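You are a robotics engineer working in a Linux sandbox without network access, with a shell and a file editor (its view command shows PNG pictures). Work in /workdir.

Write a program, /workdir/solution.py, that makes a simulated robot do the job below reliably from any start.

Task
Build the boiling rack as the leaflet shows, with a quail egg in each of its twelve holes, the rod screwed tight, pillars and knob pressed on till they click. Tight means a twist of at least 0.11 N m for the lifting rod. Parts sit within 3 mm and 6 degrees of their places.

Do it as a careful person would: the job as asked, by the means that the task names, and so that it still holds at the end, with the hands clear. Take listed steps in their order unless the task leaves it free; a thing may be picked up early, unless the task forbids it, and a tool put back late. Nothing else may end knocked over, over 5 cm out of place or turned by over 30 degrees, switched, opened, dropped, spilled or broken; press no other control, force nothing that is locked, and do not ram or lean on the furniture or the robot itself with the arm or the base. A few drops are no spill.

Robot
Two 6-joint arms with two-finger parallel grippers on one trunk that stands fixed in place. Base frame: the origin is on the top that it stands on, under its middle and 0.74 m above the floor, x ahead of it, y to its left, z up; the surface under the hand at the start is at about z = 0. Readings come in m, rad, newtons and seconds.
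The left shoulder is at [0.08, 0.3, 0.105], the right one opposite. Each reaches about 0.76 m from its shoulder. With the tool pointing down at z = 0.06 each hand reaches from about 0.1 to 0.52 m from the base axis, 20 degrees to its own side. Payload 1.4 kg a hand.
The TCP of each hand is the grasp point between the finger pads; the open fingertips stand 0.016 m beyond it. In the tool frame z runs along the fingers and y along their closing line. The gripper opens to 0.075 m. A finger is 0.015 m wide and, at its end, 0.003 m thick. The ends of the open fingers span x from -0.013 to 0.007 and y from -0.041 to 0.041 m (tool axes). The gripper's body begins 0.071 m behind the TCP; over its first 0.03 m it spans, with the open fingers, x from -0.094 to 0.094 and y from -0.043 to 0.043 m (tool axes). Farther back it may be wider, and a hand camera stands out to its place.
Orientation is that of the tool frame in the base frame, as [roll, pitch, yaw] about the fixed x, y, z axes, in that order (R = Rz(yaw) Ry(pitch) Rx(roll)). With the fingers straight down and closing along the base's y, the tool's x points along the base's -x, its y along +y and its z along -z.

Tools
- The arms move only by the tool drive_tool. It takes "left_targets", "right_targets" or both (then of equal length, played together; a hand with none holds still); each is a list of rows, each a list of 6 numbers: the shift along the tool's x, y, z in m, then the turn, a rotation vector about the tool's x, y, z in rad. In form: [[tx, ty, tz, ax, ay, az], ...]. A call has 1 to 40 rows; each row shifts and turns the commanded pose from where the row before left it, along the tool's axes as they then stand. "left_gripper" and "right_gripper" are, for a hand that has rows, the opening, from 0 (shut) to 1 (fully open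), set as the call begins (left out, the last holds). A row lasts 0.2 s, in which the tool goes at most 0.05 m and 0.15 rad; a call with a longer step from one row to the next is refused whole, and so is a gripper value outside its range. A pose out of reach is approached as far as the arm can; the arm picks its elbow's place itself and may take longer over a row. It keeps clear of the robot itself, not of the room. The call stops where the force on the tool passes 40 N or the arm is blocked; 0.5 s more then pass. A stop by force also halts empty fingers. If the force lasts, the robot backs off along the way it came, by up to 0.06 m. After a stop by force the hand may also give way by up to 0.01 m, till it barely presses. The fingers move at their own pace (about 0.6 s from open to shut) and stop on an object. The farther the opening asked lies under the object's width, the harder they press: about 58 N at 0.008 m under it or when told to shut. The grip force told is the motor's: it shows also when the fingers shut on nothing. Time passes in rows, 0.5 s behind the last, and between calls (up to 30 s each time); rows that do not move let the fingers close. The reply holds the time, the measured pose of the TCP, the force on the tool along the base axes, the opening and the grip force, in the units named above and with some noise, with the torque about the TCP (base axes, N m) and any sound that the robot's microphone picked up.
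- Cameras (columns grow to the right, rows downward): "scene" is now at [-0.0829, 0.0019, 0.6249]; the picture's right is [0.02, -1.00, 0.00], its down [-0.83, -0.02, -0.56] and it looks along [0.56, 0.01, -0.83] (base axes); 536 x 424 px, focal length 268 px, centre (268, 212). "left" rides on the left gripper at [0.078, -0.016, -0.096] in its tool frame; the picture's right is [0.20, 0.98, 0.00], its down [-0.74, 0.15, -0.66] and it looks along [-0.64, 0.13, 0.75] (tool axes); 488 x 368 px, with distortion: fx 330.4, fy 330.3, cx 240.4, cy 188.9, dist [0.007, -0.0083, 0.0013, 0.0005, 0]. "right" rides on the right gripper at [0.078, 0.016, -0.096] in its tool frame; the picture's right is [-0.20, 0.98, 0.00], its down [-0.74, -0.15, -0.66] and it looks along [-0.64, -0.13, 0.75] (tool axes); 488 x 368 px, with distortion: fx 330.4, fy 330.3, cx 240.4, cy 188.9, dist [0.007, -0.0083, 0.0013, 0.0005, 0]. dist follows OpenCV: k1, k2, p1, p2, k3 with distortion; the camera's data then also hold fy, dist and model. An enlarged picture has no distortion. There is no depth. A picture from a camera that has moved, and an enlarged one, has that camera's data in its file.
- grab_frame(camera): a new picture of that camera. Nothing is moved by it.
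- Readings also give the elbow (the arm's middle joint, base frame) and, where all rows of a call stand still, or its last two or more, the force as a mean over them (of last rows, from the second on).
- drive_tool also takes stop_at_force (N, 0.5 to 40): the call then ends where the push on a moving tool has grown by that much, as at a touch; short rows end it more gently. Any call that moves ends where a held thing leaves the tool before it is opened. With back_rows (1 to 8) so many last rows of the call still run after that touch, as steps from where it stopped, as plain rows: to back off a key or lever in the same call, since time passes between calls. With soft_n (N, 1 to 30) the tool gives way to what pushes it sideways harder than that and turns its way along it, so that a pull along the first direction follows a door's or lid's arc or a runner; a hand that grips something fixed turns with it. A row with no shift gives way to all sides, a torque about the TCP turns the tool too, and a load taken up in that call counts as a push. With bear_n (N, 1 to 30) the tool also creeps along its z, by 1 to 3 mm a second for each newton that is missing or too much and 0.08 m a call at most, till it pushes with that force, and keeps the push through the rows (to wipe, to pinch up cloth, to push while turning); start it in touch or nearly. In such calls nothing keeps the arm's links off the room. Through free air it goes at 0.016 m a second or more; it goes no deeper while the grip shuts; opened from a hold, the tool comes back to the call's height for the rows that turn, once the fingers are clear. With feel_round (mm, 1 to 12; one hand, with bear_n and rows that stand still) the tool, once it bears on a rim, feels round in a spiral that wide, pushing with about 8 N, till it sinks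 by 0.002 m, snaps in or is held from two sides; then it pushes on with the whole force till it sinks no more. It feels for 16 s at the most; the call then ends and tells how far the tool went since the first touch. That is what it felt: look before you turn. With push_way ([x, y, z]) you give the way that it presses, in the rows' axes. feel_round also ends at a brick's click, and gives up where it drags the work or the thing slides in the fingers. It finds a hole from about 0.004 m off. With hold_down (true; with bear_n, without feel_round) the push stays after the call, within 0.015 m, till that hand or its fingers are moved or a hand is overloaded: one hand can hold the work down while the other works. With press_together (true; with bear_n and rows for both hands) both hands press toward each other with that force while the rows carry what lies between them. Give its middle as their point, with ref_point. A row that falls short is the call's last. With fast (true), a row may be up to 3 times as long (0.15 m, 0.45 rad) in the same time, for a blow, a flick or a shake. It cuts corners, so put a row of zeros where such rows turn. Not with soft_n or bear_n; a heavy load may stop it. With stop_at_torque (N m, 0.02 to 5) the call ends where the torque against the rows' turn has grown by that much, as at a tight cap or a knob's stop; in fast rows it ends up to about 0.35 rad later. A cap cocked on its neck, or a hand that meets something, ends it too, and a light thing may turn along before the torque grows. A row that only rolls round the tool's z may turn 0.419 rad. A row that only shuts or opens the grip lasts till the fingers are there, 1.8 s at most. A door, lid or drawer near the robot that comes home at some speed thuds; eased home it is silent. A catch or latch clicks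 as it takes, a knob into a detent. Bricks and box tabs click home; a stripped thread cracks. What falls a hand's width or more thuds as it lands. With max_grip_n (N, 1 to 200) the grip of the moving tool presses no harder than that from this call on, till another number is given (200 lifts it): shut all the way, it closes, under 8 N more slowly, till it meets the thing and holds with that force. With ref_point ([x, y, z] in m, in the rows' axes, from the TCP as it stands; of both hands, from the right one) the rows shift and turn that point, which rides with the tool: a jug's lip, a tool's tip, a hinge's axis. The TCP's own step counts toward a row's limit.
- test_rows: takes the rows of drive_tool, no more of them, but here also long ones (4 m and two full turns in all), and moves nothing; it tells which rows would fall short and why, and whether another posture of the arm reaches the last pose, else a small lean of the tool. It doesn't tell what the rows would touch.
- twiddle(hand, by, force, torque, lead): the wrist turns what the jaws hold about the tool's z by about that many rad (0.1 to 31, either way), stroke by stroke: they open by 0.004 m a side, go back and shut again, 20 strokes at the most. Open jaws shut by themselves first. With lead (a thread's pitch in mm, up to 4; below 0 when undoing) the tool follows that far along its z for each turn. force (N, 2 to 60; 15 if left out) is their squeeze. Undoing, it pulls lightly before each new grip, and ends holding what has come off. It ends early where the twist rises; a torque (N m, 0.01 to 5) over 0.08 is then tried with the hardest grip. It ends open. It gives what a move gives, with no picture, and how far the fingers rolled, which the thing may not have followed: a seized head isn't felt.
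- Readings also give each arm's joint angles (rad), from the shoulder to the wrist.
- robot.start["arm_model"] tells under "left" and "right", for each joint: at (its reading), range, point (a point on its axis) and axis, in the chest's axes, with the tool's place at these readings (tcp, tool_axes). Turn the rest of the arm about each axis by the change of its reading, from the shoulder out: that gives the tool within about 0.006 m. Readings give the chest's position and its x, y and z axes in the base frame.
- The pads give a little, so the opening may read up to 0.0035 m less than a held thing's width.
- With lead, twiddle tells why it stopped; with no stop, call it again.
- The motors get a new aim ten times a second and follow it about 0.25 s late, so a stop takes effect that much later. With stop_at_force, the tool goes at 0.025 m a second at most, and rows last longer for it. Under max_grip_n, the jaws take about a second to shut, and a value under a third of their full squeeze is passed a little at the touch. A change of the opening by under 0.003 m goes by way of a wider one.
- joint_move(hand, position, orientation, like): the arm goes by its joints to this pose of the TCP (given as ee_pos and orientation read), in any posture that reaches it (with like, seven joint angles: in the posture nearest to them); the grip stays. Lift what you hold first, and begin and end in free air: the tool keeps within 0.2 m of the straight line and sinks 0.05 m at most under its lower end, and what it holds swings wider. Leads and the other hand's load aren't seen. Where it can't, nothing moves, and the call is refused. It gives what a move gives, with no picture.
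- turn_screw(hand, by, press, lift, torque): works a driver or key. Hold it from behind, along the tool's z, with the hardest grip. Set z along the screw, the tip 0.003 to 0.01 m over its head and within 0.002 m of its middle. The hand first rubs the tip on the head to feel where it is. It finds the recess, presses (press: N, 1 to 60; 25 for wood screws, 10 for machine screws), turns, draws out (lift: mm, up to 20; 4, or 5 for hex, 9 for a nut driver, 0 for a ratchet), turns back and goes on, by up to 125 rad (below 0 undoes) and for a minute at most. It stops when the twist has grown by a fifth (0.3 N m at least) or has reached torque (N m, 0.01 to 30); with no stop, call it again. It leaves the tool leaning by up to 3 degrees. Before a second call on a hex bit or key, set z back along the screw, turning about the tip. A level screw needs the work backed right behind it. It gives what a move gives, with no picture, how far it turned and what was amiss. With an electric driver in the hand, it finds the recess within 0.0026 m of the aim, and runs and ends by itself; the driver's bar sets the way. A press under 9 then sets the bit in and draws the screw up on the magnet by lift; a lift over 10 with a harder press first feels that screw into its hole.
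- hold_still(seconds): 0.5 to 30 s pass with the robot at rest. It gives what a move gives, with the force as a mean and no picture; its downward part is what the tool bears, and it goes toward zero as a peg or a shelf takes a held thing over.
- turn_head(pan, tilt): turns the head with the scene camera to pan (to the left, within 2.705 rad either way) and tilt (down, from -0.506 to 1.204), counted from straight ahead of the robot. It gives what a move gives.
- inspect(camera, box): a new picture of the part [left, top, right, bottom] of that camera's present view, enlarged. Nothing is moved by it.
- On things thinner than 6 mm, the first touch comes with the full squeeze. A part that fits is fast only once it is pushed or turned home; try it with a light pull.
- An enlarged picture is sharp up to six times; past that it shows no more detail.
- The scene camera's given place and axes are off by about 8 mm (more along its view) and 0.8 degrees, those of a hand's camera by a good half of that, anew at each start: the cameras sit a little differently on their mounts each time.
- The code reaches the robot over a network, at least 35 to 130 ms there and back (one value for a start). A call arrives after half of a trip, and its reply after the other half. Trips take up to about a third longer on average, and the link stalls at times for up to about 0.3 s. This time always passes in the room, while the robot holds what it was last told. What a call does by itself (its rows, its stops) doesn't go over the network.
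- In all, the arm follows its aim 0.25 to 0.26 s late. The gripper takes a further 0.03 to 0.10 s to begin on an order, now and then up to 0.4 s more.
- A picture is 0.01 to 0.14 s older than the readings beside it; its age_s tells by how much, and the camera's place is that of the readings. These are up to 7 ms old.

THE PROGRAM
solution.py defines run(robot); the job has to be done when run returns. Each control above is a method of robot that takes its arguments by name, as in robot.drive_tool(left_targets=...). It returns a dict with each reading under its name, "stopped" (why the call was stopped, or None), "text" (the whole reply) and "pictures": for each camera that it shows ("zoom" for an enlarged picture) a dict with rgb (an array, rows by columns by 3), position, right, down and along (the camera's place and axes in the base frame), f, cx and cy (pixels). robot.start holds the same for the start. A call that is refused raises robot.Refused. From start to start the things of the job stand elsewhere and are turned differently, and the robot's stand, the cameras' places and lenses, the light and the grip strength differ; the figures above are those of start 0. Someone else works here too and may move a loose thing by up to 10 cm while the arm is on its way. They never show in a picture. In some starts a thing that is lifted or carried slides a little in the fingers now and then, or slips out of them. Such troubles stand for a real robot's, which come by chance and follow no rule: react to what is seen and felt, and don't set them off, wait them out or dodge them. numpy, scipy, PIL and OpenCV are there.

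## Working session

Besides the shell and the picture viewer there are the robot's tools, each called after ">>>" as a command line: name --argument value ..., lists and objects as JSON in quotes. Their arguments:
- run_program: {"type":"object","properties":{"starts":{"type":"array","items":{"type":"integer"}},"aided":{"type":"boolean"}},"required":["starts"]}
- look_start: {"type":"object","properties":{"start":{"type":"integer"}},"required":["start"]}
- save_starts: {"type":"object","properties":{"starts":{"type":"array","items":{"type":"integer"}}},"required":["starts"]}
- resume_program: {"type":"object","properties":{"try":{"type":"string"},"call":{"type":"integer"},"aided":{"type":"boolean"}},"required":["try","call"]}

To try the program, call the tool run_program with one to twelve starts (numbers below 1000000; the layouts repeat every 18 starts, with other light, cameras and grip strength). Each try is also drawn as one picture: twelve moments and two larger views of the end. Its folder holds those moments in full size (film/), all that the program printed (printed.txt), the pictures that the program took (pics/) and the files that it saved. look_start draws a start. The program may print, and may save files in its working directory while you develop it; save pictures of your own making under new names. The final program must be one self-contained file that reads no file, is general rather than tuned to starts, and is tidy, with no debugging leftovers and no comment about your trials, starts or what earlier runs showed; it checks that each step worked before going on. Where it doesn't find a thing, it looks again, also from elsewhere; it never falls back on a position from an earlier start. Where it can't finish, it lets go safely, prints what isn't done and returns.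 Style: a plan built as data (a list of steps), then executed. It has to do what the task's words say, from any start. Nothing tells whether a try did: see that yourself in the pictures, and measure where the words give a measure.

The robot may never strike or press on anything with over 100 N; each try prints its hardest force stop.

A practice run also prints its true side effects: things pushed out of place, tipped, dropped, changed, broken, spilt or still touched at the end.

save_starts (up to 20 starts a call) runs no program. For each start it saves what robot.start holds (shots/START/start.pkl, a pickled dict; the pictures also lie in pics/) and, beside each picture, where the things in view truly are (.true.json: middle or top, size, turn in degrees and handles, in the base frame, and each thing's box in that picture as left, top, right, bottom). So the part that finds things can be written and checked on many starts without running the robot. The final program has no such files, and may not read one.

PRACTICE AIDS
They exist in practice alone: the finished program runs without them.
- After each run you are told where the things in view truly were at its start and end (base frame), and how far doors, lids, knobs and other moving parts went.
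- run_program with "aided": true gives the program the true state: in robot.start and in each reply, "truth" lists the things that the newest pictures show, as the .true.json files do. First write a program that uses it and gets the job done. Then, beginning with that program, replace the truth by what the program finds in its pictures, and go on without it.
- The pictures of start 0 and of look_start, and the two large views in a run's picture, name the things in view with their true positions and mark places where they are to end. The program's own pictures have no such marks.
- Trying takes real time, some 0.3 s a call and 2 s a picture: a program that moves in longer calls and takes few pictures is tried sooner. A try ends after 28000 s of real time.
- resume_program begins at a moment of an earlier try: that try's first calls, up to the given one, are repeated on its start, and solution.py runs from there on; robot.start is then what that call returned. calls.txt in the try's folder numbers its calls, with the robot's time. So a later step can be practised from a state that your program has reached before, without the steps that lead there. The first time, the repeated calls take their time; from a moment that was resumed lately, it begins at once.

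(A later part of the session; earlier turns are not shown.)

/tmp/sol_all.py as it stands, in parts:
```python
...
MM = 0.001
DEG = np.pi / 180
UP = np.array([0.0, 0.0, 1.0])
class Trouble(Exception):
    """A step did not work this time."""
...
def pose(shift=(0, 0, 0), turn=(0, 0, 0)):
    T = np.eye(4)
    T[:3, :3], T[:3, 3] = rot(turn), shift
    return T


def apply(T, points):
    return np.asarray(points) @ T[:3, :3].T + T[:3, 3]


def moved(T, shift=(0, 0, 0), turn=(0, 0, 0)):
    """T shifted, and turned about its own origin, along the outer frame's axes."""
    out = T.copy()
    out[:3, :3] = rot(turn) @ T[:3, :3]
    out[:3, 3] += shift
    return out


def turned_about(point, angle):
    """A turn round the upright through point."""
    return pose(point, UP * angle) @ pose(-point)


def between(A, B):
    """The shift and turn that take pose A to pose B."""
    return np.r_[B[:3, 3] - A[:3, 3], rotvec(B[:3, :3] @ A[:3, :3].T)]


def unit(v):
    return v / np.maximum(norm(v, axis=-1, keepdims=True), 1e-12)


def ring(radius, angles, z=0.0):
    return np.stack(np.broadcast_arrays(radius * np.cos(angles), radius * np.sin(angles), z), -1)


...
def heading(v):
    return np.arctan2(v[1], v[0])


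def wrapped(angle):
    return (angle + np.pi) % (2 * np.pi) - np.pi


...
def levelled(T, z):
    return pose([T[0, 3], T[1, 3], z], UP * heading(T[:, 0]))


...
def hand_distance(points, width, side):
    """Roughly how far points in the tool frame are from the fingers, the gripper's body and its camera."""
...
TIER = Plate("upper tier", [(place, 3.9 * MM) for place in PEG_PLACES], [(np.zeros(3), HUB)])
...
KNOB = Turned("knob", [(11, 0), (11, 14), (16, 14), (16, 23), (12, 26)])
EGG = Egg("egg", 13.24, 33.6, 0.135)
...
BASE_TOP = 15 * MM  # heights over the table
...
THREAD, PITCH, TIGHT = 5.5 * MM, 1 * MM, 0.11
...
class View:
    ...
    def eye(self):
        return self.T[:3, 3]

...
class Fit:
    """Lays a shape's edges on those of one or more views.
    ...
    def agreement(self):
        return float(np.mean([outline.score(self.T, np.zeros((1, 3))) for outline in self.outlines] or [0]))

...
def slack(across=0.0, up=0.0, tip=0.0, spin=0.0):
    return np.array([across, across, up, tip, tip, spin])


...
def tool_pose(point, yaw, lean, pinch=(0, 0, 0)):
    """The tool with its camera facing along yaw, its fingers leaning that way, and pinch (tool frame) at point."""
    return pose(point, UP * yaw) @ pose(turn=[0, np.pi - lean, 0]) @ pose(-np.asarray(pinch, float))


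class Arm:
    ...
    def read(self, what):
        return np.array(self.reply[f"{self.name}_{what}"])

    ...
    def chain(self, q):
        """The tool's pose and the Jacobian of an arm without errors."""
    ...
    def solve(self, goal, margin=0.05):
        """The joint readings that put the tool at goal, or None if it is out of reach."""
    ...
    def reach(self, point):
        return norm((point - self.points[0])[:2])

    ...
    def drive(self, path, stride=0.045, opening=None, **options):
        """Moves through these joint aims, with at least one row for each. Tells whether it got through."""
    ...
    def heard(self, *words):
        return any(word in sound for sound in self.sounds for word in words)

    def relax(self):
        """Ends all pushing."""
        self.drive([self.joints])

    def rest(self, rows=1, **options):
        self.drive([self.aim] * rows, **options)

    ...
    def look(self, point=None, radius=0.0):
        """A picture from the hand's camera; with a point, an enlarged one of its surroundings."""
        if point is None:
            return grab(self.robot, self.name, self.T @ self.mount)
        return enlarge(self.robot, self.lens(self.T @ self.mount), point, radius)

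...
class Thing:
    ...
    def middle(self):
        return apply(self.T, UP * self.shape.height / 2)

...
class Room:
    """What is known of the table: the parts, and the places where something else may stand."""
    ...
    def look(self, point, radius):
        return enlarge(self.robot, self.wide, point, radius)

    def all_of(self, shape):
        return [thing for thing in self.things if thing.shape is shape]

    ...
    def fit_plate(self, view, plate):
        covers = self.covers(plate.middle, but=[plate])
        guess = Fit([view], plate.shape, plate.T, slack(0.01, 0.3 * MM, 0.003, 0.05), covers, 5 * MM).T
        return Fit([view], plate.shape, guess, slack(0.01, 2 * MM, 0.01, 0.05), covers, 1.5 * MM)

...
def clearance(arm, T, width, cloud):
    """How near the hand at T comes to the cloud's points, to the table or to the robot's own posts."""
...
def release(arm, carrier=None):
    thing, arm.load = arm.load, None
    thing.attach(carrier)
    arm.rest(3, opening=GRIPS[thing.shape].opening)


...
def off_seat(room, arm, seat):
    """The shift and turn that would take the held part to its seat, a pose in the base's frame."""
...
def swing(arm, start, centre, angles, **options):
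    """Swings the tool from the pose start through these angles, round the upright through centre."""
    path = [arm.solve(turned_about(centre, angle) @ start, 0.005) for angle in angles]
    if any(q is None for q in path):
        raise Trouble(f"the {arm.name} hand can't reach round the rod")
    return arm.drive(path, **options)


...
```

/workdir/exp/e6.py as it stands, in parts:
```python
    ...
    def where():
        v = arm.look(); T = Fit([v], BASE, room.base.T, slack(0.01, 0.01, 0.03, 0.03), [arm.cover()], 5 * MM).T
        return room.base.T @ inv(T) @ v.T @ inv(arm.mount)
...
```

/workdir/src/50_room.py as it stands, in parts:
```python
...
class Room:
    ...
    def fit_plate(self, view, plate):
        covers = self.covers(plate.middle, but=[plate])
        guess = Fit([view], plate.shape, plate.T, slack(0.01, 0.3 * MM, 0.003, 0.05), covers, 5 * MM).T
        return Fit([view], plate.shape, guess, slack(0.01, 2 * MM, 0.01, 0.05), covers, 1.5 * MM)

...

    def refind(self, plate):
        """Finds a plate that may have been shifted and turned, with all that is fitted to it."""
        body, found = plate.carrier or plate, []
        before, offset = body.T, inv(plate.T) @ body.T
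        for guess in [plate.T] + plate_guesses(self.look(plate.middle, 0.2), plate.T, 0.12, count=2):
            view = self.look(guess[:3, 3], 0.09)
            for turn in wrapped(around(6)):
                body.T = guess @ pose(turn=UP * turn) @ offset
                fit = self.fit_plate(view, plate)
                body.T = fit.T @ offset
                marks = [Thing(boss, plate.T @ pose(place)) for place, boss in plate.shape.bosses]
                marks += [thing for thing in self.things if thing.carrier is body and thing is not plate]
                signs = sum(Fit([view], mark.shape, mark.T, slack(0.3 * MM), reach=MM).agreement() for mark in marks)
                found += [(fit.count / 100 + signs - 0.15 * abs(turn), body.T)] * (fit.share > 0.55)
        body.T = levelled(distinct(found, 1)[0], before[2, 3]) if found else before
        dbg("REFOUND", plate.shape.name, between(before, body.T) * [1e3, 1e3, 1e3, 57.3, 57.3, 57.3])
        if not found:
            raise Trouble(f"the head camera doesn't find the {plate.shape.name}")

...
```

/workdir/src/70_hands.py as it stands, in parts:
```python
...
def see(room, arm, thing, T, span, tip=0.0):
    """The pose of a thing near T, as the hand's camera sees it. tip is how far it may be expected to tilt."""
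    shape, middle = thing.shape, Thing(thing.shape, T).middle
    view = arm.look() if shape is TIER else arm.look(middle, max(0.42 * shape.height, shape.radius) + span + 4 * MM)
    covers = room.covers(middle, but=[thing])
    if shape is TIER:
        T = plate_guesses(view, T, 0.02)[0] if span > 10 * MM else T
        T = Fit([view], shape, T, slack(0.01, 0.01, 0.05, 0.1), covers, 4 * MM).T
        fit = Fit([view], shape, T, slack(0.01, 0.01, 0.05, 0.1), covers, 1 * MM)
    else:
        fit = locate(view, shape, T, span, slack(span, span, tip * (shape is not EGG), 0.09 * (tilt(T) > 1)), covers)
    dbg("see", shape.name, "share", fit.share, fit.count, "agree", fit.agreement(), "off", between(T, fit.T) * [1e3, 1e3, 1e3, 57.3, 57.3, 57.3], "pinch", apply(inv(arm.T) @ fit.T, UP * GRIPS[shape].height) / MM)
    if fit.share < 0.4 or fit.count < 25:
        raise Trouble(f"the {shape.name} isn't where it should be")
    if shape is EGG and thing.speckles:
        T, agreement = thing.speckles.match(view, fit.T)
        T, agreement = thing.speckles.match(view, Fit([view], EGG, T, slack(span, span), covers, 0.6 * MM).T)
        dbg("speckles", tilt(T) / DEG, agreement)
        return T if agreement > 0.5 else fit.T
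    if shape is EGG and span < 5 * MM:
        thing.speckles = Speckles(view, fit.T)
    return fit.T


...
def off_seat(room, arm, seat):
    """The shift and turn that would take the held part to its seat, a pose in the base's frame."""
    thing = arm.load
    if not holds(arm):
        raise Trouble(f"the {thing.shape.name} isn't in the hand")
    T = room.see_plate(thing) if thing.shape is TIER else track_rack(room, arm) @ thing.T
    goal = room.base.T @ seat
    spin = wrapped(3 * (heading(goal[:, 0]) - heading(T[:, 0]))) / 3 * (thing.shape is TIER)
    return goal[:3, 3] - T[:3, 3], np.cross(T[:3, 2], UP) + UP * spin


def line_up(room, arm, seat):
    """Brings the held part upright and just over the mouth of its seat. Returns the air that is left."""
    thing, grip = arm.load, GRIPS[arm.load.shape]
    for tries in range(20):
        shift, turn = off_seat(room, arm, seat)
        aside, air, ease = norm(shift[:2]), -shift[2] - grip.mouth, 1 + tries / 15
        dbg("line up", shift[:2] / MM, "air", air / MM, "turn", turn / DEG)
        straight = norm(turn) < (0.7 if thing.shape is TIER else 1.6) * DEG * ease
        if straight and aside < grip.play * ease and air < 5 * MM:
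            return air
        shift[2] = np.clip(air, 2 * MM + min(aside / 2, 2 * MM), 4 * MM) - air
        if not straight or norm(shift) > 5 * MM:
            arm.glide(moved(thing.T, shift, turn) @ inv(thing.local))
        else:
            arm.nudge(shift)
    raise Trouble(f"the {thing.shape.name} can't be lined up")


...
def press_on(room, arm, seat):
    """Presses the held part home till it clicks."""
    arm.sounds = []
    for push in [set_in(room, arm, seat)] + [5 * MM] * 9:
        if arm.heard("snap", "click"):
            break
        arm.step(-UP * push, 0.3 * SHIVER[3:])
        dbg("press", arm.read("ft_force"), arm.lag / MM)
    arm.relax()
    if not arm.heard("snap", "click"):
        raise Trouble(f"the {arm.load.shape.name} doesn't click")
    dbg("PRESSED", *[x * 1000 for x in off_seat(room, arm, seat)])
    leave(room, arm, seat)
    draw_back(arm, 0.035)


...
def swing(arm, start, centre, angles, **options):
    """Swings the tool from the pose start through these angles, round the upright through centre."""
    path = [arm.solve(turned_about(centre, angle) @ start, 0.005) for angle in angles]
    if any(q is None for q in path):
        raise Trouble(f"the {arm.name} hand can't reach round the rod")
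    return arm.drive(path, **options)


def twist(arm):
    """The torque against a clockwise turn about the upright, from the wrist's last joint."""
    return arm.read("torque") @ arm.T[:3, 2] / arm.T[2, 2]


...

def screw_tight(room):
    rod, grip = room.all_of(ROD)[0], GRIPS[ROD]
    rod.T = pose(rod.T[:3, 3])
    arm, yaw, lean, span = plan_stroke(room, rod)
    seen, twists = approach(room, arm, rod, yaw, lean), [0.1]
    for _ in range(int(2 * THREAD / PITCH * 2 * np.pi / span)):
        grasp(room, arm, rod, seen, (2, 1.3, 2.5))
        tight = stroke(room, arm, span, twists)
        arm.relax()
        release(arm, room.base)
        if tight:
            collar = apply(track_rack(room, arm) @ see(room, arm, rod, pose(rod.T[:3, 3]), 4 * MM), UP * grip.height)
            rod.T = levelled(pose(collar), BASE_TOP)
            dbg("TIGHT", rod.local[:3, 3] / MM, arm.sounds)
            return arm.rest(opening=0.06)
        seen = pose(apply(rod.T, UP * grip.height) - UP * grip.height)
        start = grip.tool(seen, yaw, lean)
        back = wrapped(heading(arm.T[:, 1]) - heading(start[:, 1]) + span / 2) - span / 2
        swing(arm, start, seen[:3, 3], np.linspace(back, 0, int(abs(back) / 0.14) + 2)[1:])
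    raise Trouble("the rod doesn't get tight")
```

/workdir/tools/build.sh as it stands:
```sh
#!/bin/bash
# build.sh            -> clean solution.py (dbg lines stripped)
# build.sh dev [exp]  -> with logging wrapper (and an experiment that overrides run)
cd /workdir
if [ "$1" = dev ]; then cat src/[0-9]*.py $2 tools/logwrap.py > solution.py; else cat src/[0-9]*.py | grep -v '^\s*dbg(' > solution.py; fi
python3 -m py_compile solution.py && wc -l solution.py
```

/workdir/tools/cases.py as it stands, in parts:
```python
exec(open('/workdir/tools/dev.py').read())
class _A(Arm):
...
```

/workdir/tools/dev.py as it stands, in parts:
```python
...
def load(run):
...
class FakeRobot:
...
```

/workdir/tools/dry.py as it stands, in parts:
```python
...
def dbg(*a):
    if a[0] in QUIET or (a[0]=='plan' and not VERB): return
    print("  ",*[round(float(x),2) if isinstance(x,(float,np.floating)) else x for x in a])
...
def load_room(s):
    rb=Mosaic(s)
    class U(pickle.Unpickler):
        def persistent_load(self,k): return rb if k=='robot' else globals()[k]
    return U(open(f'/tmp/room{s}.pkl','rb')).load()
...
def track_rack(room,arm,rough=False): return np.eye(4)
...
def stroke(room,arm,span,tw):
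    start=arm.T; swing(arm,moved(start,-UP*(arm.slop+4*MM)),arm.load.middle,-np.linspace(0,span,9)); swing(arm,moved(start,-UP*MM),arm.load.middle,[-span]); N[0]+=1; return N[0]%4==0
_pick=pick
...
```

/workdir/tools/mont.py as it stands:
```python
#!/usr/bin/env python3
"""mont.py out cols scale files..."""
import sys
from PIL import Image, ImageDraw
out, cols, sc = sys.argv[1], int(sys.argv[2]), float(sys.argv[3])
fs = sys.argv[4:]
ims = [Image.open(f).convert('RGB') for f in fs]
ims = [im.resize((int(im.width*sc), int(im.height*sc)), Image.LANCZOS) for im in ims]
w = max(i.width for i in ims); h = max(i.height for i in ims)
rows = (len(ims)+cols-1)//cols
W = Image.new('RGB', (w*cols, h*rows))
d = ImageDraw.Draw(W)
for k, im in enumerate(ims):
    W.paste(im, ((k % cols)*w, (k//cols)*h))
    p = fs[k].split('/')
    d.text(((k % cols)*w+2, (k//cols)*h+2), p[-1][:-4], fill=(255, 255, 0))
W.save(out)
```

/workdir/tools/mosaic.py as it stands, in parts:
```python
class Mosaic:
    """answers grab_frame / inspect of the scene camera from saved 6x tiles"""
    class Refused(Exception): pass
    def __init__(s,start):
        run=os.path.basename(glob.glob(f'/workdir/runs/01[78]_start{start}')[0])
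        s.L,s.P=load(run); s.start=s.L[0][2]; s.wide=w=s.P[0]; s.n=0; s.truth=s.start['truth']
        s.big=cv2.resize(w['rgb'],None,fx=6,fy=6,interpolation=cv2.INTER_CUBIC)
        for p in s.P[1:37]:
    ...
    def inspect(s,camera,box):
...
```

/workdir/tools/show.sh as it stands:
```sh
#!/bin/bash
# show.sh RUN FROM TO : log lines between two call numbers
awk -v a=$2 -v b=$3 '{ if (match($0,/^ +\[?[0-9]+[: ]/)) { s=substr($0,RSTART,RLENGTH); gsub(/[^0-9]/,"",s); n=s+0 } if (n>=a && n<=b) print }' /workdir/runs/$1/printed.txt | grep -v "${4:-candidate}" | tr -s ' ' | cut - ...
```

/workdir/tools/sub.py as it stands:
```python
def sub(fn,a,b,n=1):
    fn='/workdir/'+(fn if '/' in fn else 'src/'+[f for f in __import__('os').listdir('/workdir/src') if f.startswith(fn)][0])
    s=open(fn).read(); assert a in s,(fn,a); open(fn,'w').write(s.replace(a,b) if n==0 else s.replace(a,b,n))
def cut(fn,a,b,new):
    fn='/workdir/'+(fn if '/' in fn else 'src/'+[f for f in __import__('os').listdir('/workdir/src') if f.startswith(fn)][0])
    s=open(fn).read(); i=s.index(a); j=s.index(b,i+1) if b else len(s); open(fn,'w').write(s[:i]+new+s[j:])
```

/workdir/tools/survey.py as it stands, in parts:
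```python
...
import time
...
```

```bash
cd /workdir && export OMP_NUM_THREADS=1 && tools/show.sh 019_start41 655 680 "pick error\|see rod\|gripped" 150 | head -20;  tools/show.sh 019_start41 790 860 "pick error\|see rod\|gripped\|sight" 150; tools/show.sh 019_start36 520 566 "pick error\|see rod\|gripped\|sight" 150
```

```text
 655: rod left 15.311 lag 5.136 slop 4.366
 657: rod left 5.583 lag 5.38 slop 4.396
 660: MOUNTED rod None
Done: set the rod through the hub
 660: saved None
 660: stroke right [120. 0. 225.]
 [671 drive_tool] stopped in row 13 (right hand): the torque grew by the amount asked; the commanded pose is now the measured one
 680: STROKE left 5.749 free 31 twist -0.0 force [ 0.7 -1.5 5.3]
 791: fine -75.0 twist 0.038 growth -0.023 rack -0.13 lag 7.448
 793: fine -82.5 twist 0.049 growth -0.012 rack 0.052 lag 7.22
 795: fine -90.0 twist 0.067 growth 0.006 rack 0.059 lag 7.284
 797: fine -97.5 twist 0.056 growth -0.005 rack -0.03 lag 6.682
 799: fine -105.0 twist 0.089 growth 0.028 rack -0.022 lag 7.032
 801: fine -112.5 twist 0.061 growth 0.0 rack -0.021 lag 6.595
 803: fine -120.0 twist 0.072 growth 0.011 rack 0.028 lag 6.663
 805: fine -127.5 twist 0.045 growth -0.016 rack 0.026 lag 6.744
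 807: fine -135.0 twist 0.073 growth 0.012 rack 0.0 lag 7.054
 809: fine -142.5 twist 0.094 growth 0.033 rack -0.092 lag 7.051
 811: fine -150.0 twist 0.055 growth -0.005 rack 0.115 lag 7.138
 813: fine -157.5 twist 0.061 growth 0.001 rack -0.052 lag 6.774
 815: fine -165.0 twist 0.09 growth 0.029 rack -0.053 lag 7.09
 817: fine -172.5 twist 0.091 growth 0.03 rack 0.092 lag 6.754
 819: fine -180.0 twist 0.06 growth -0.0 rack 0.034 lag 6.89
 821: fine -187.5 twist 0.063 growth 0.003 rack 0.221 lag 6.786
 823: fine -195.0 twist 0.056 growth -0.005 rack -0.176 lag 6.681
 825: fine -202.5 twist 0.062 growth 0.001 rack 0.18 lag 6.876
 827: fine -210.0 twist 0.08 growth 0.019 rack -0.16 lag 7.019
 829: fine -217.5 twist 0.055 growth -0.005 rack 0.083 lag 6.503
 831: fine -225.0 twist 0.06 growth -0.0 rack 0.049 lag 6.279
 838: STROKE left 0.029 free 1 twist -0.01 force [1.3 1.5 8. ]
 840: fine -7.5 twist 0.088 growth 0.027 rack -0.135 lag 7.675
 842: fine -15.0 twist 0.049 growth -0.012 rack -0.364 lag 7.276
 844: fine -22.5 twist 0.058 growth -0.003 rack 0.046 lag 7.407
 846: fine -30.0 twist 0.169 growth 0.108 rack -0.024 lag 7.445
 848: fine -37.5 twist 0.14 growth 0.079 rack 0.009 lag 7.2
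 850: fine -45.0 twist 0.171 growth 0.11 rack -0.15 lag 7.002
 852: fine -52.5 twist 0.26 growth 0.2 rack 0.126 lag 7.407
 854: fine -60.0 twist 0.34 growth 0.279 rack -5.839 lag 7.16
 858: TIGHT [ 0.43 -0.69 0. ] ['snap']
Done: screw the rod tight
 859: saved None
 859: plan egg [ 0.24 -0.47 0.02] 1.236 right [300. 0.] [ 0.41 -0.24 0.06]
 859: travel right option 16 cost 0.931
 521: fine -187.5 twist 0.086 growth 0.022 rack 0.109 lag 8.263
 523: fine -195.0 twist 0.104 growth 0.04 rack -0.022 lag 7.923
 525: fine -202.5 twist 0.054 growth -0.01 rack -0.005 lag 8.036
 527: fine -210.0 twist 0.072 growth 0.008 rack -0.036 lag 8.023
 538: STROKE left -0.035 free 1 twist -0.001 force [ 2.9 -1.8 6.8]
 540: fine -7.5 twist 0.063 growth -0.001 rack -0.248 lag 8.024
 542: fine -15.0 twist 0.052 growth -0.012 rack 0.24 lag 7.848
 544: fine -22.5 twist 0.063 growth -0.001 rack -0.233 lag 7.807
 546: fine -30.0 twist 0.053 growth -0.011 rack -0.008 lag 7.641
 548: fine -37.5 twist 0.044 growth -0.02 rack -0.009 lag 7.717
 550: fine -45.0 twist 0.096 growth 0.032 rack 0.071 lag 7.998
 552: fine -52.5 twist 0.187 growth 0.123 rack -0.368 lag 7.398
 554: fine -60.0 twist 0.201 growth 0.137 rack -1.424 lag 7.798
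 556: fine -67.5 twist 0.202 growth 0.138 rack -0.707 lag 7.822
 558: fine -75.0 twist 0.282 growth 0.218 rack -0.215 lag 7.734
 560: fine -82.5 twist 0.35 growth 0.286 rack -4.821 lag 7.711
 564: TIGHT [ 0.57 -0.1 0. ] ['snap']
Done: screw the rod tight
 565: saved None
 565: plan egg [ 0.2 -0.2 0.02] 1.732 right [75. 6.] [0.3 0.02 0.06]
```

```bash
cd /workdir && export OMP_NUM_THREADS=1 && cat > /tmp/ed.py <<'E'
exec(open('/workdir/tools/sub.py').read())
sub('70','''    if fit.share < 0.4 or fit.count < 25:
        raise Trouble(f"the {shape.name} isn't where''','''    if fit.share + fit.agreement() < (0.85 if shape is EGG and span > 5 * MM else 0.62) or fit.count < 25:
        raise Trouble(f"the {shape.name} isn't where''')
cut('50','''        return Fit([view], plate.shape, guess, slack(0.01, 2 * MM''','''    def refind''','''        give = slack(0.01, 0, 0, 0.05) if plate is self.base else slack(0.01, 2 * MM, 0.01, 0.05)
        return Fit([view], plate.shape, guess, give, covers, 1.5 * MM)

    def see_plate(self, plate):
        """The exact pose of a plate, by the head camera."""
        fit = self.fit_plate(self.look(plate.middle, 0.085), plate)
        dbg("head sees", plate.shape.name, fit.share, fit.count, between(plate.T, fit.T) * [1e3, 1e3, 1e3, 57.3, 57.3, 57.3])
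        if fit.share < 0.35 or fit.count < (25 if plate is self.base else 60):
            raise Trouble(f"the head camera doesn't find the {plate.shape.name}")
        return fit.T

''')
sub('80','''        if shape is TIER:
            room.base.T = levelled(room.see_plate(room.base), BASE_TOP)
''','')
sub('70','''    T = room.see_plate(thing) if thing.shape is TIER else track_rack(room, arm) @ thing.T
''','''    if thing.shape is TIER:  # it fills the view of the hand's camera
        T, room.base.T = room.see_plate(thing), room.see_plate(room.base)
    else:
        T = track_rack(room, arm) @ thing.T
''')
sub('70','''        aside, air, ease = norm(shift[:2]), -shift[2] - grip.mouth, 1 + tries / 15
''','''        aside, ease = norm(shift[:2]), 1 + tries / 15
        air = -shift[2] - grip.mouth - norm(turn[:2]) * thing.shape.radius
''')
sub('70','''        if straight and aside < grip.play * ease and air < 5 * MM:''','''        if aside < grip.play * ease and air < (5 if straight else -4) * MM:''')
sub('70','''    if not arm.heard("snap", "click"):
        raise Trouble(f"the {arm.load.shape.name} doesn't click")''','''    if not arm.heard("snap", "click") and norm(off_seat(room, arm, seat)[0]) > 1.2 * MM:
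        raise Trouble(f"the {arm.load.shape.name} doesn't click")''')
cut('70','''def twist(arm):''','''def screw_tight''','''def swung(arm, start, span):
    """How far the tool has come in a clockwise stroke by span from the pose start."""
    return span / 2 - wrapped(heading(arm.T[:, 1]) - heading(start[:, 1]) + span / 2)


def twist(arm):
    """The torque against a clockwise turn about the upright, from the wrist's last joint."""
    return arm.read("torque") @ arm.T[:3, 2] / arm.T[2, 2]


def stroke(room, arm, span, twists):
    """Turns the held rod by span, bearing down on it. Tells whether it got tight.

    The last part of the thread goes in short turns. The rod is tight once the twist has grown well past
    what the task asks and the whole rack begins to follow. twists gathers what it takes to run free.
    """
    centre, start = arm.load.middle, moved(arm.T, -UP * (arm.slop + 4 * MM))
    thread_left = -off_seat(room, arm, pose())[0][2] / PITCH * 2 * np.pi
    angles = list(np.linspace(0, span, round(span / (7.5 * DEG)) + 1)[1:])
    while angles:
        before, angle = room.base.T, angles.pop(0)
        swing(arm, start, centre, [angle])
        track_rack(room, arm, rough=True)
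        follows = between(before, room.base.T)[5] < -2 * DEG
        growth = twist(arm) - np.median(twists)
        dbg("fine", angle / DEG, "left", thread_left / DEG, "twist", twist(arm), "growth", growth, "rack", between(before, room.base.T)[5] / DEG, "lag", arm.lag / MM)
        if follows and (growth > 1.3 * TIGHT or arm.lag > arm.slop + 16 * MM) or growth > 3.5 * TIGHT:
            if thread_left - angle > 3 * np.pi:
                raise Trouble("the rod jams before it is home")
            return True
        start = moved(start, -UP * 5 * MM * follows)
        free = [each for each in angles if each < thread_left - 110 * DEG]
        if free and growth < TIGHT and not follows:
            if swing(arm, start, centre, free, stop_at_torque=0.25):
                twists.append(twist(arm))
            angles = [each for each in angles if each > swung(arm, start, span) + 4 * DEG]
    return False


''')
sub('70','''"""Swings the tool from the pose start through these angles, round the upright through centre."""
    path = [arm.solve(turned_about(centre, angle) @ start''','''"""Swings the tool from the pose start through these angles, clockwise round the upright through centre."""
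    path = [arm.solve(turned_about(centre, -angle) @ start''')
sub('70','''        tight = stroke(room, arm, span, twists)
        arm.relax()
        release(arm, room.base)
''','''        try:
            tight = stroke(room, arm, span, twists)
        finally:
            arm.relax()
            release(arm, room.base)
''')
sub('70','''        back = wrapped(heading(arm.T[:, 1]) - heading(start[:, 1]) + span / 2) - span / 2
''','''        back = swung(arm, start, span)
''')
sub('tools/dry.py','''arm.load.middle,-np.linspace(0,span,9)); swing(arm,moved(start,-UP*MM),arm.load.middle,[-span])''','''arm.load.middle,np.linspace(0,span,9)); swing(arm,moved(start,-UP*MM),arm.load.middle,[span])''')
E
python3 /tmp/ed.py; (python3 tools/survey.py 18 19 20 21 22 23 24 25 26 | grep RESULT > /tmp/s1.txt &  python3 tools/survey.py 27 28 29 30 31 32 33 34 35 | grep RESULT > /tmp/s2.txt; wait); cat /tmp/s1.txt /tmp/s2.txt
```

```text
RESULT 18 missing [] pics 31 cpu 17
RESULT 19 missing [] pics 45 cpu 54
RESULT 20 missing [] pics 39 cpu 18
RESULT 21 missing [] pics 31 cpu 16
RESULT 22 missing [] pics 31 cpu 13
RESULT 23 missing ['rod'] pics 85 cpu 192
RESULT 24 missing [] pics 31 cpu 14
RESULT 25 missing [] pics 31 cpu 13
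RESULT 26 missing [] pics 40 cpu 95
RESULT 27 missing [] pics 31 cpu 17
RESULT 28 missing [] pics 31 cpu 16
RESULT 29 missing [] pics 32 cpu 17
RESULT 30 missing [] pics 31 cpu 15
RESULT 31 missing [] pics 31 cpu 13
RESULT 32 missing [] pics 31 cpu 16
RESULT 33 missing [] pics 31 cpu 13
RESULT 34 missing [] pics 40 cpu 51
RESULT 35 missing [] pics 35 cpu 20
```

```bash
cd /workdir && export OMP_NUM_THREADS=1 && (python3 tools/dry.py 18 19 20 21 22 24 25 26 > /tmp/s1.txt 2>&1 &  python3 tools/dry.py 27 28 29 30 31 32 33 34 35  > /tmp/s2.txt 2>&1; wait); cat /tmp/s1.txt /tmp/s2.txt | tr '\n' ' ' | sed 's/START/\nSTART/g' | tr -s ' '
```

```text
START 18 pR12:2.0 pR0:2.4 pL36:4.1 eR6:1.7 eR0:1.3 eL18:2.2 eR0:1.3 eL0:1.1 eL0:1.5 uL0:1.5 rR24:2.9 stroke left [ 60. 0. 210.] eL0:1.5 travel left option 16 cost 0.96 eL6:2.1 travel left option 16 cost 0.71 travel left option 16 cost 0.72 eL0:1.3 eL0:1.8 travel left option 16 cost 1.39 eL0:1.7 eL24:3.6 kR24:3.4 cpu 41 
START 19 pR12:2.1 pR0:1.8 pL-48:12.5* pR0:1.2 eL12:2.1 eL6:1.6 eR18:2.2 eL0:1.4 eR0:1.1 eR0:1.7 uL18:2.7 rR18:2.5 stroke right [150. 0. 210.] eR12:2.1 eR12:2.6 eR6:1.7 eL-8:2.4 eR0:1.9 eR18:2.4 kR18:2.3 cpu 39 
START 20 pL12:2.3 pR0:1.4 pL36:3.7 eR12:2.1 eL18:2.3 eR6:1.6 eR0:1.5 eL0:1.2 eL0:1.3 uL6:2.3 rR24:3.0 stroke left [ 60. 6. 210.] eR18:2.9 eL12:2.2 eR-8:2.7 eR0:2.2 eL0:1.9 eL24:2.6 kR24:2.7 cpu 34 
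START 21 pR0:1.2 pR24:3.0 pR30:3.2 eL6:1.7 eL0:1.3 eR18:2.1 eL0:1.3 eR0:1.2 eR0:1.0 uL12:2.4 rR12:2.0 stroke right [150. 0. 210.] eR0:1.3 travel right option 16 cost 1.0 eR0:1.8 eR0:1.7 eL0:1.8 eR0:1.9 eR0:2.3 kR12:2.6 cpu 32 
START 22 pR12:2.0 pR0:1.6 pR24:3.0 eL12:2.0 eL0:1.6 eR18:2.3 eL0:1.3 eR0:1.6 eR0:1.4 uL18:2.8 rR18:2.5 stroke right [150. 0. 210.] eR12:2.0 eL-8:2.5 eR6:2.0 eL0:2.3 eR0:1.8 eR18:2.4 kR18:2.3 cpu 32 
START 24 pR12:2.1 pR0:1.6 pL12:2.2 eR0:1.3 eR0:1.1 eL18:2.2 eR0:1.4 eR0:1.3 eL0:1.1 uL0:1.7 rR18:2.6 stroke left [ 60. 0. 225.] eL6:1.8 travel left option 16 cost 1.22 eR0:2.0 eL0:1.5 eL6:2.2 eL0:1.9 eL24:2.5 kR18:2.4 cpu 29 
START 25 pR0:1.4 pR0:1.3 pR0:1.5 eL0:1.3 eL0:1.4 eR18:2.1 eL0:1.3 eR0:1.0 eR0:1.1 uL6:2.2 rR12:2.1 stroke right [165. 0. 225.] eL6:1.8 travel right option 16 cost 0.77 eR12:2.4 eR0:1.3 eR0:1.6 eR0:1.5 eL12:2.2 kR12:2.3 cpu 31 
START 26 pL0:1.7 pR18:3.1 pL42:3.8 eR0:1.3 eR0:1.6 eL0:1.2 eR0:1.4 eL0:1.4 eL0:1.5 uL0:1.4 rR18:2.3 stroke left [ 45. 0. 210.] eR6:1.8 eL12:2.4 eL0:1.3 eR-8:2.1 travel right option 16 cost 2.45 eL0:1.8 TROUBLE stand six eggs in the upper tier no hand can take the egg to its place cpu 38 
START 27 pR0:1.3 pR0:1.6 pR-8:3.0 eL0:1.9 eL0:1.2 eR18:2.0 eL0:1.3 eR0:1.0 eL18:2.3 uL12:2.3 rR12:2.0 stroke right [165. 0. 225.] eR0:1.1 travel right option 16 cost 0.99 eR0:2.0 eR0:1.3 eL0:1.8 eR0:1.7 eR18:2.3 kR12:1.7 cpu 32 
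START 28 pL12:2.4 pR6:1.9 pR12:2.5 eR0:1.4 eR0:1.1 eR0:1.3 eL18:2.1 eR0:1.2 eL0:1.3 uL0:1.4 rR18:2.5 stroke left [ 45. 0. 210.] eL0:1.5 travel left option 16 cost 1.0 eR0:2.0 eR0:2.0 eL0:1.4 eL0:1.9 eL0:2.4 kL12:2.5 travel left option 16 cost 6.79 travel left option 16 cost 1.91 cpu 32 
START 29 pR18:3.4 pR48:4.5 pR36:4.0 eR12:2.3 eL0:2.4 eR6:1.8 eL0:1.6 eR0:1.9 eR0:1.5 uL18:2.9 rR24:2.8 stroke right [150. 6. 225.] eR18:2.7 travel right option 16 cost 1.28 eR12:2.8 eR12:2.2 eL18:2.6 eR0:1.9 eR24:2.8 kR18:2.6 cpu 47 
START 30 pL12:2.4 pR0:1.4 pL12:2.3 eR12:2.1 eR6:1.6 eL18:2.5 eR0:1.5 eL0:1.6 eL0:1.5 uL6:2.0 rR24:3.3 stroke left [ 75. 6. 225.] eL12:2.3 eL12:2.6 eL12:2.3 eR-8:2.5 eL0:1.9 eL24:2.9 kR24:3.1 cpu 39 
START 31 pR12:2.0 pR0:1.7 pR12:2.2 eR0:1.6 eL6:1.7 eR18:2.3 eL0:1.7 eR0:1.2 eR0:1.3 uL18:3.0 rR18:2.6 stroke right [150. 0. 225.] eR12:2.3 travel right option 16 cost 0.73 eR12:2.5 eR6:2.0 eR0:1.6 eR0:1.9 eR18:2.7 kR18:2.6 cpu 35 
START 32 pL24:3.1 pR6:1.6 pR24:2.8 eR18:2.5 eL18:2.4 eR12:2.0 eR0:1.8 eL6:1.6 eL0:1.6 uL12:2.5 rR30:3.3 stroke left [ 30. 12. 135.] eR42:4.1 eL18:2.8 eR24:2.8 eR18:2.8 eL-8:2.6 eL24:2.6 kR30:3.0 cpu 68 
START 33 pR6:1.9 pL24:3.1 pR12:2.4 eR12:2.0 eR0:1.7 eL0:1.3 eR0:1.6 eL0:1.8 eR6:1.8 uL0:1.7 travel left option 16 cost 0.72 rR24:3.0 stroke left [ 60. 0. 210.] eL6:1.8 travel left option 16 cost 1.04 eR0:2.5 eL0:1.3 eR0:2.2 eL0:1.8 eL18:2.4 kL12:2.0 cpu 36 
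START 34 pR0:1.2 pR0:1.7 pL-48:6.3* travel left option 16 cost 11.31 pL0:1.0 travel left option 16 cost 6.23 eR0:1.2 eL18:2.1 eR0:1.2 eR0:1.3 eL0:1.0 eL0:1.1 uL0:1.4 rR24:2.9 stroke left [ 45. -8. 165.] eR0:1.3 eL0:1.4 eR18:3.1 eR0:2.5 eL18:2.5 eL24:2.5 kR12:2.1 cpu 36 
START 35 pR12:2.1 pR0:1.4 pR0:1.3 eL12:2.1 eL0:1.9 eR0:1.3 eL0:1.5 eR0:1.7 eL6:1.8 uL18:2.8 travel left option 16 cost 0.73 rR18:2.6 stroke right [150. 0. 210.] eR12:2.0 eL24:2.8 eR6:1.8 eR6:2.4 eR0:2.0 eR24:2.5 kR18:2.5 cpu 34 
```

```bash
cd /workdir && export OMP_NUM_THREADS=1 && cat > /tmp/a.py <<'E'
import sys; sys.argv=sys.argv[:1]
exec(open('/workdir/tools/dry.py').read())
np.set_printoptions(precision=3)
for s in range(18,36):
    room=load_room(s)
    e=min(room.all_of(EGG),key=lambda e:min(a.reach(e.middle) for a in room.arms))
    print(s,'base',room.base.middle[:2],'nearest egg',e.middle[:2],'%.3f'%min(a.reach(e.middle) for a in room.arms),'knob',room.all_of(KNOB)[0].middle[:2])
E
python3 /tmp/a.py; python3 tools/mont.py /tmp/m.png 2 1.3 runs/018_start26/pics/001_scene.png runs/018_start28/pics/001_scene.png 2>/dev/null || ls runs | grep "01[78]"
```

```text
18 base [0.284 0.069] nearest egg [0.166 0.302] 0.106 knob [ 0.566 -0.205]
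19 base [ 0.35  -0.057] nearest egg [0.159 0.188] 0.150 knob [ 0.338 -0.226]
20 base [0.366 0.028] nearest egg [ 0.189 -0.226] 0.148 knob [ 0.279 -0.339]
21 base [ 0.271 -0.067] nearest egg [ 0.238 -0.291] 0.178 knob [ 0.485 -0.147]
22 base [ 0.349 -0.052] nearest egg [ 0.196 -0.246] 0.146 knob [ 0.355 -0.192]
23 base [ 0.359 -0.25 ] nearest egg [ 0.148 -0.156] 0.169 knob [ 0.355 -0.611]
24 base [0.276 0.021] nearest egg [0.24  0.272] 0.182 knob [ 0.381 -0.186]
25 base [ 0.245 -0.065] nearest egg [ 0.203 -0.244] 0.154 knob [0.406 0.06 ]
26 base [0.214 0.059] nearest egg [0.15  0.294] 0.090 knob [ 0.366 -0.095]
27 base [ 0.23  -0.076] nearest egg [0.2   0.215] 0.164 knob [ 0.221 -0.416]
28 base [0.237 0.038] nearest egg [0.209 0.241] 0.160 knob [ 0.043 -0.116]
29 base [ 0.389 -0.043] nearest egg [ 0.188 -0.203] 0.160 knob [ 0.242 -0.321]
30 base [0.372 0.044] nearest egg [ 0.168 -0.207] 0.143 knob [ 0.44  -0.363]
31 base [ 0.362 -0.065] nearest egg [0.135 0.146] 0.171 knob [ 0.48  -0.149]
32 base [0.416 0.032] nearest egg [0.168 0.206] 0.143 knob [ 0.119 -0.165]
33 base [0.312 0.072] nearest egg [ 0.205 -0.194] 0.180 knob [0.187 0.001]
34 base [0.177 0.015] nearest egg [0.256 0.268] 0.199 knob [ 0.456 -0.276]
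35 base [ 0.348 -0.049] nearest egg [ 0.263 -0.314] 0.203 knob [ 0.168 -0.239]
017_start18
017_start19
017_start20
017_start21
017_start22
017_start23
017_start24
017_start25
017_start26
018_start27
018_start28
018_start29
018_start30
018_start31
018_start32
018_start33
018_start34
018_start35
```

```bash
cd /workdir && cat > exp/e13.py <<'E'


def run(robot):
    import pickle
    room, out = Room(robot), []
    rng = np.random.default_rng(1)
    for arm in room.arms:
        arm.drive([arm.solve(tool_pose([0.3, 0.3 * arm.side, 0.14], 0, 0))], opening=0.037)
    def probe(arm, T, tag):
        if arm.solve(T, 0.02) is None:
            return 0
        row = between(np.eye(4), inv(arm.chain(arm.aim)[0]) @ T)
        r = robot._robot.test_rows(**{arm.name + "_targets": [row.tolist()]})
        out.append((tag, arm.name, arm.width, T, r["text"]))
        return 1
    left, right = room.arms
    for opening in (0.037, 0.06):
        left.rest(4, opening=opening)
        n = 0
        while n < (260 if opening < 0.05 else 80):
            a = rng.uniform(-1.5, 0.5)
            p = left.points[0] * [1, 1, 0] + ring(rng.uniform(0.08, 0.14), a, rng.uniform(0.02, 0.08))
            n += probe(left, tool_pose(p, a + rng.uniform(-2, 2), rng.uniform(-0.5, 0.8), UP * 0.0095), "post")
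    for arm in room.arms:
        arm.drive([arm.solve(tool_pose([0.2, 0.1 * arm.side, 0.14], -1.0 * arm.side, 0))], opening=0.046)
        n = 0
        while n < 130:
            p = np.array([rng.uniform(0.0, 0.14), rng.uniform(-0.16, 0.16), rng.uniform(0.02, 0.12)])
            n += probe(arm, tool_pose(p, heading(p - arm.points[0]) + rng.uniform(-2, 2), rng.uniform(-0.3, 0.6), UP * 0.0095), "pole")
        arm.drive([arm.solve(tool_pose([0.3, 0.3 * arm.side, 0.14], 0, 0))])
    pickle.dump(out, open("probe.pkl", "wb"))
E
tools/build.sh dev exp/e13.py
```

```text
1922 solution.py
```

>>> run_program --starts '[26]' --aided true

```text
start 26: the program ran to its end; ended at 72 s after 608 calls; force stops 0; side effects: none; picture: runs/020_start26/film.png
truly, at the start (base frame, m): egg rack base middle [0.216, 0.052, 0.016], turned 87.0 degrees; upper egg tier middle [0.439, 0.266, 0.01], turned 2.0 degrees; fresh quail egg middle [0.153, 0.287, 0.023], turned 161.0 degrees; fresh quail egg middle [0.194, 0.315, 0.023], turned 173.0 degrees; fresh quail egg middle [0.182, 0.245, 0.023], turned 84.0 degrees; fresh quail egg middle [0.223, 0.274, 0.023], turned -143.0 degrees; fresh quail egg middle [0.21, 0.204, 0.023], turned 40.0 degrees; fresh quail egg middle [0.251, 0.233, 0.023], turned -112.0 degrees; fresh quail egg middle [0.231, -0.104, 0.023], turned 9.0 degrees; fresh quail egg middle [0.28, -0.092, 0.023], turned 15.0 degrees; fresh quail egg middle [0.243, -0.152, 0.023], turned 18.0 degrees; fresh quail egg middle [0.292, -0.141, 0.023], turned 124.0 degrees; fresh quail egg middle [0.254, -0.201, 0.023], turned -127.0 degrees; fresh quail egg middle [0.303, -0.19, 0.023], turned 74.0 degrees; rack pillar middle [0.528, 0.154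, 0.028], turned 71.0 degrees; rack pillar middle [0.522, -0.154, 0.028], turned 29.0 degrees
truly, at the end (base frame, m): egg rack base middle [0.216, 0.052, 0.016], turned 87.0 degrees; upper egg tier middle [0.439, 0.266, 0.01], turned 2.0 degrees; fresh quail egg middle [0.153, 0.287, 0.023], turned 161.0 degrees; fresh quail egg middle [0.194, 0.315, 0.023], turned 173.0 degrees; fresh quail egg middle [0.182, 0.245, 0.023], turned 84.0 degrees; fresh quail egg middle [0.223, 0.274, 0.023], turned -143.0 degrees; fresh quail egg middle [0.21, 0.204, 0.023], turned 40.0 degrees; fresh quail egg middle [0.251, 0.233, 0.023], turned -112.0 degrees; fresh quail egg middle [0.231, -0.104, 0.023], turned 9.0 degrees; fresh quail egg middle [0.28, -0.092, 0.023], turned 15.0 degrees; fresh quail egg middle [0.243, -0.152, 0.023], turned 18.0 degrees; fresh quail egg middle [0.292, -0.141, 0.023], turned 124.0 degrees; fresh quail egg middle [0.254, -0.201, 0.023], turned -127.0 degrees; fresh quail egg middle [0.303, -0.19, 0.023], turned 74.0 degrees; rack pillar middle [0.528, 0.154, 0.028], turned 71.0 degrees; rack pillar middle [0.522, -0.154, 0.028], turned 29.0 degrees
```

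```bash
cd /workdir && export OMP_NUM_THREADS=1 && cat > /tmp/a.py <<'E'
exec(open('/workdir/tools/dev.py').read())
import re,collections
out=pickle.load(open(glob.glob('runs/020_start26/**/probe.pkl',recursive=True)[0],'rb'))
L=pickle.load(open('runs/020_start26/log.pkl','rb')); room=Room(FakeRobot(L[0][2]))
c=collections.Counter((o[0],re.sub(r'[-\d.]+','#',o[4])[:330]) for o in out)
for k,v in c.most_common(12): print(v,k)
for tag in ('post','pole'):
  for w in sorted({round(o[2],2) for o in out if o[0]==tag}):
    g=np.array([(clearance(room.arms[o[1]=='right'],o[3],o[2],np.zeros((0,3))),'body' in o[4].split(';')[0]) for o in out if o[0]==tag and round(o[2],2)==w])
    print(tag,w,[(int(a*1000),int(((g[:,0]>=a)&(g[:,0]<a+.006)&(g[:,1]>0)).sum()),int(((g[:,0]>=a)&(g[:,0]<a+.006)).sum())) for a in np.arange(-.03,.05,.006)])
E
python3 /tmp/a.py; tail -5 runs/020_start26/printed.txt | cut -c1-300
```

```text
179 ('pole', 'every row is in reach')
144 ('post', 'every row is in reach')
103 ('post', "left hand would fall short: row # (row #: the arm would meet the robot's body; short by # m and # rad; no clear posture reaches the last pose from here; it does with the tool turned by [#, #, #] rad about the base axes)")
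91 ('post', "left hand would fall short: row # (row #: the arm would meet the robot's body; short by # m and # rad; no clear posture reaches the last pose from here)")
21 ('pole', "right hand would fall short: row # (row #: the arm would meet the robot's body; short by # m and # rad; no clear posture reaches the last pose from here)")
15 ('pole', "left hand would fall short: row # (row #: the arm would meet the robot's body; short by # m and # rad; no clear posture reaches the last pose from here; it does with the tool turned by [#, #, #] rad about the base axes)")
14 ('pole', "right hand would fall short: row # (row #: the arm would meet the robot's body; short by # m and # rad; no clear posture reaches the last pose from here; it does with the tool turned by [#, #, #] rad about the base axes)")
13 ('pole', "left hand would fall short: row # (row #: the arm would meet the robot's body; short by # m and # rad; no clear posture reaches the last pose from here)")
9 ('pole', "left hand would fall short: row # (row #: the arm would meet the robot's body; short by # m and # rad; another posture of the arm reaches the last pose)")
8 ('pole', "right hand would fall short: row # (row #: the arm would meet the robot's body; short by # m and # rad; another posture of the arm reaches the last pose)")
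1 ('post', 'left hand would fall short: row # (row #: joint # at its end (# is at the shoulder); short by # m and # rad; no clear posture reaches the last pose from here; it does with the tool turned by [#, #, #] rad about the base axes)')
1 ('post', "left hand would fall short: row # (row #: the arm would meet the robot's body; short by # m and # rad; another posture of the arm reaches the last pose)")
post 0.04 [(-30, 13, 17), (-24, 12, 16), (-18, 13, 17), (-12, 16, 22), (-6, 13, 22), (0, 6, 21), (5, 7, 31), (11, 2, 24), (17, 1, 13), (23, 0, 13), (29, 0, 4), (35, 0, 2), (41, 0, 0), (47, 0, 0)]
post 0.06 [(-30, 5, 7), (-24, 8, 8), (-18, 8, 11), (-12, 6, 9), (-6, 3, 3), (0, 4, 6), (5, 6, 8), (11, 1, 2), (17, 2, 7), (23, 0, 1), (29, 0, 2), (35, 0, 0), (41, 0, 0), (47, 0, 0)]
pole 0.05 [(-30, 9, 17), (-24, 10, 26), (-18, 3, 12), (-12, 3, 13), (-6, 1, 9), (0, 2, 14), (5, 1, 16), (11, 0, 15), (17, 1, 12), (23, 0, 11), (29, 1, 5), (35, 0, 11), (41, 1, 10), (47, 0, 2)]
real 193 cpu 3 calls 8
                                                                                                                                                                                                                                                                                                            
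```

```bash
cd /workdir && ls runs/020_start26 runs/020_start26/film; python3 tools/mont.py /tmp/m.png 2 1 $(ls runs/020_start26/film/* | tail -2)
```

```text
runs/020_start26:
calls.txt
film
film.png
log.pkl
pics
printed.txt
probe.pkl
solution.py

runs/020_start26/film:
00_0s.png
01_5s.png
02_15s.png
03_20s.png
04_25s.png
05_31s.png
06_41s.png
07_46s.png
08_52s.png
09_57s.png
10_68s.png
11_72s.png
```

View /tmp/m.png

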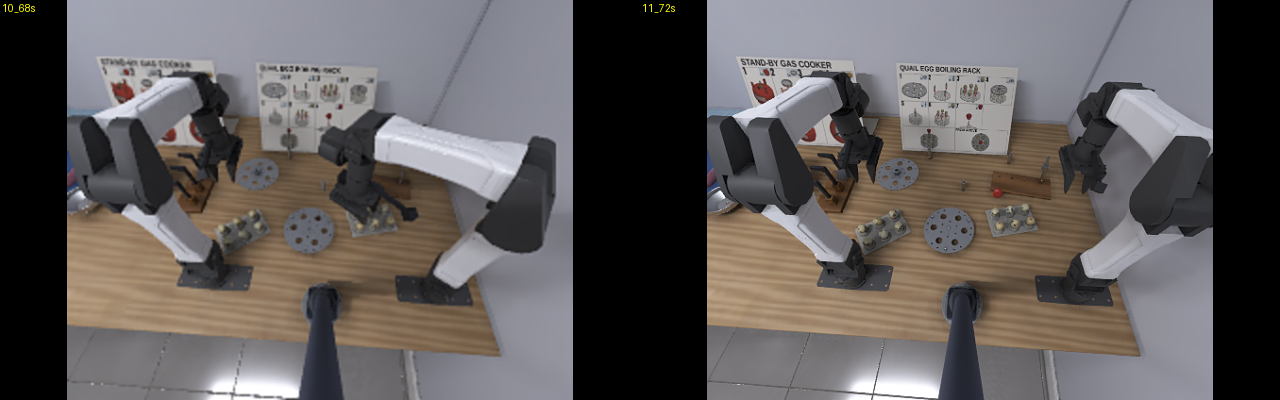

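```bash
cd /workdir && export OMP_NUM_THREADS=1 && cat > /tmp/a.py <<'E'
exec(open('/workdir/tools/dev.py').read())
import re,collections
from scipy.optimize import minimize, differential_evolution
out=pickle.load(open('runs/020_start26/probe.pkl','rb'))
L=pickle.load(open('runs/020_start26/log.pkl','rb')); room=Room(FakeRobot(L[0][2]))
for tag in ('post','pole'):
    O=[o for o in out if o[0]==tag and 'another' not in o[4] and 'joint' not in o[4]]
    y=np.array([1 if 'body' in o[4] else -1 for o in O]); Ti=np.array([inv(o[3]) for o in O]); w=np.array([o[2] for o in O])[:,None]; side=np.array([1 if o[1]=='left' else -1 for o in O])[:,None]
    a=room.arms[0]
    def dist(P): return hand_distance(np.einsum('nij,nkj->nki',Ti[:,:3,:3],P)+Ti[:,None,:3,3],w,side)
    d=unit(np.array([(apply(o[3],[-0.044,0,-0.165])-a.points[0])*[1,1,0] for o in O])); n=np.cross(UP,d); p0=a.points[0]*[1,1,0]
    if tag=='post':
        models={'2sph':(lambda x:(dist(np.stack([p0+d*x[0]+UP*x[1],p0+d*x[3]+UP*x[4]],1))-[x[2],x[5]]).min(1),[(-.03,.04),(0.08,.16),(0.02,.09),(-.03,.03),(0,.08),(0.02,.09)]),
         'fixed':(lambda x:(dist(np.stack([p0+0*d+[x[0],0,0]+UP*z for z in np.linspace(x[3],x[1],5)],1))-x[2]).min(1),[(-.03,.04),(0.08,.2),(0.02,.09),(0,.12)]),
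         'turncol':(lambda x:(dist(np.stack([p0+x[0]*d+UP*z for z in np.linspace(x[3],x[1],5)],1))-x[2]).min(1),[(-.03,.04),(0.08,.2),(0.02,.09),(0,.12)])}
    else:
        models={'col':(lambda x:(dist(np.stack([0*d+[x[0],0,z] for z in np.linspace(0,.4,21)],1))-x[1]).min(1),[(-.06,.04),(0.02,.12)]),
        'colfoot':(lambda x:(dist(np.stack([0*d+[x[0]+x[4]*z,0,z] for z in np.linspace(0,.4,21)],1))-np.where(np.linspace(0,.4,21)<x[3],x[2],x[1])).min(1),[(-.06,.04),(0.02,.12),(0.02,.12),(0,.2),(-.3,.1)])}
    for k,(f,b) in models.items():
        r=differential_evolution(lambda x:np.minimum(np.logaddexp(0,y*f(x)/0.002),6).sum(),b,maxiter=60,seed=0,polish=False)
        g=f(r.x); print(tag,k,r.x,'loss %.0f'%r.fun,'wrong',np.sort(g[y*g>0]*1000).round(),len(g))
E
python3 /tmp/a.py
```

```text
post 2sph [0.019 0.147 0.031 0.025 0.08  0.048] loss 109 wrong [-10.  -9.  -9.  -8.  -7.  -6.  -4.  -4.  -4.  -4.  -3.  -3.  -2.  -2.  -1.  -0.   0.   0.   0.   1.   1.   2.   2.   2.   2.   4.   5.   5.   5.   6.   6.   6.   6.   8.  12.  15.  36.] 338
post fixed [-0.014  0.097  0.077  0.061] loss 98 wrong [-22. -18. -18. -15. -13.  -6.  -6.  -4.  -3.  -3.  -3.  -3.  -2.  -2.  -2.  -2.  -1.  -0.   0.   0.   1.   1.   3.   3.   4.   4.   5.   5.   6.   6.   8.  10.  28.] 338
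post turncol [0.015 0.117 0.049 0.053] loss 126 wrong [-14. -10.  -7.  -6.  -4.  -4.  -4.  -4.  -4.  -4.  -3.  -2.  -2.  -2.  -1.  -1.  -0.   0.   1.   2.   2.   3.   4.   4.   5.   5.   5.   6.   7.   8.   9.   9.   9.  10.  11.  13.  14.  14.  40.] 338
pole col [-0.026  0.021] loss 97 wrong [-22. -13. -10.  -6.  -5.  -1.   0.   0.   1.   2.   4.   7.  14.  20.  20.  21.  23.  24.  36.  65.  68.  99.] 243
pole colfoot [ 0.012  0.02   0.049  0.064 -0.295] loss 32 wrong [-5. -3. -1.  3. 54. 62. 85.] 243
```

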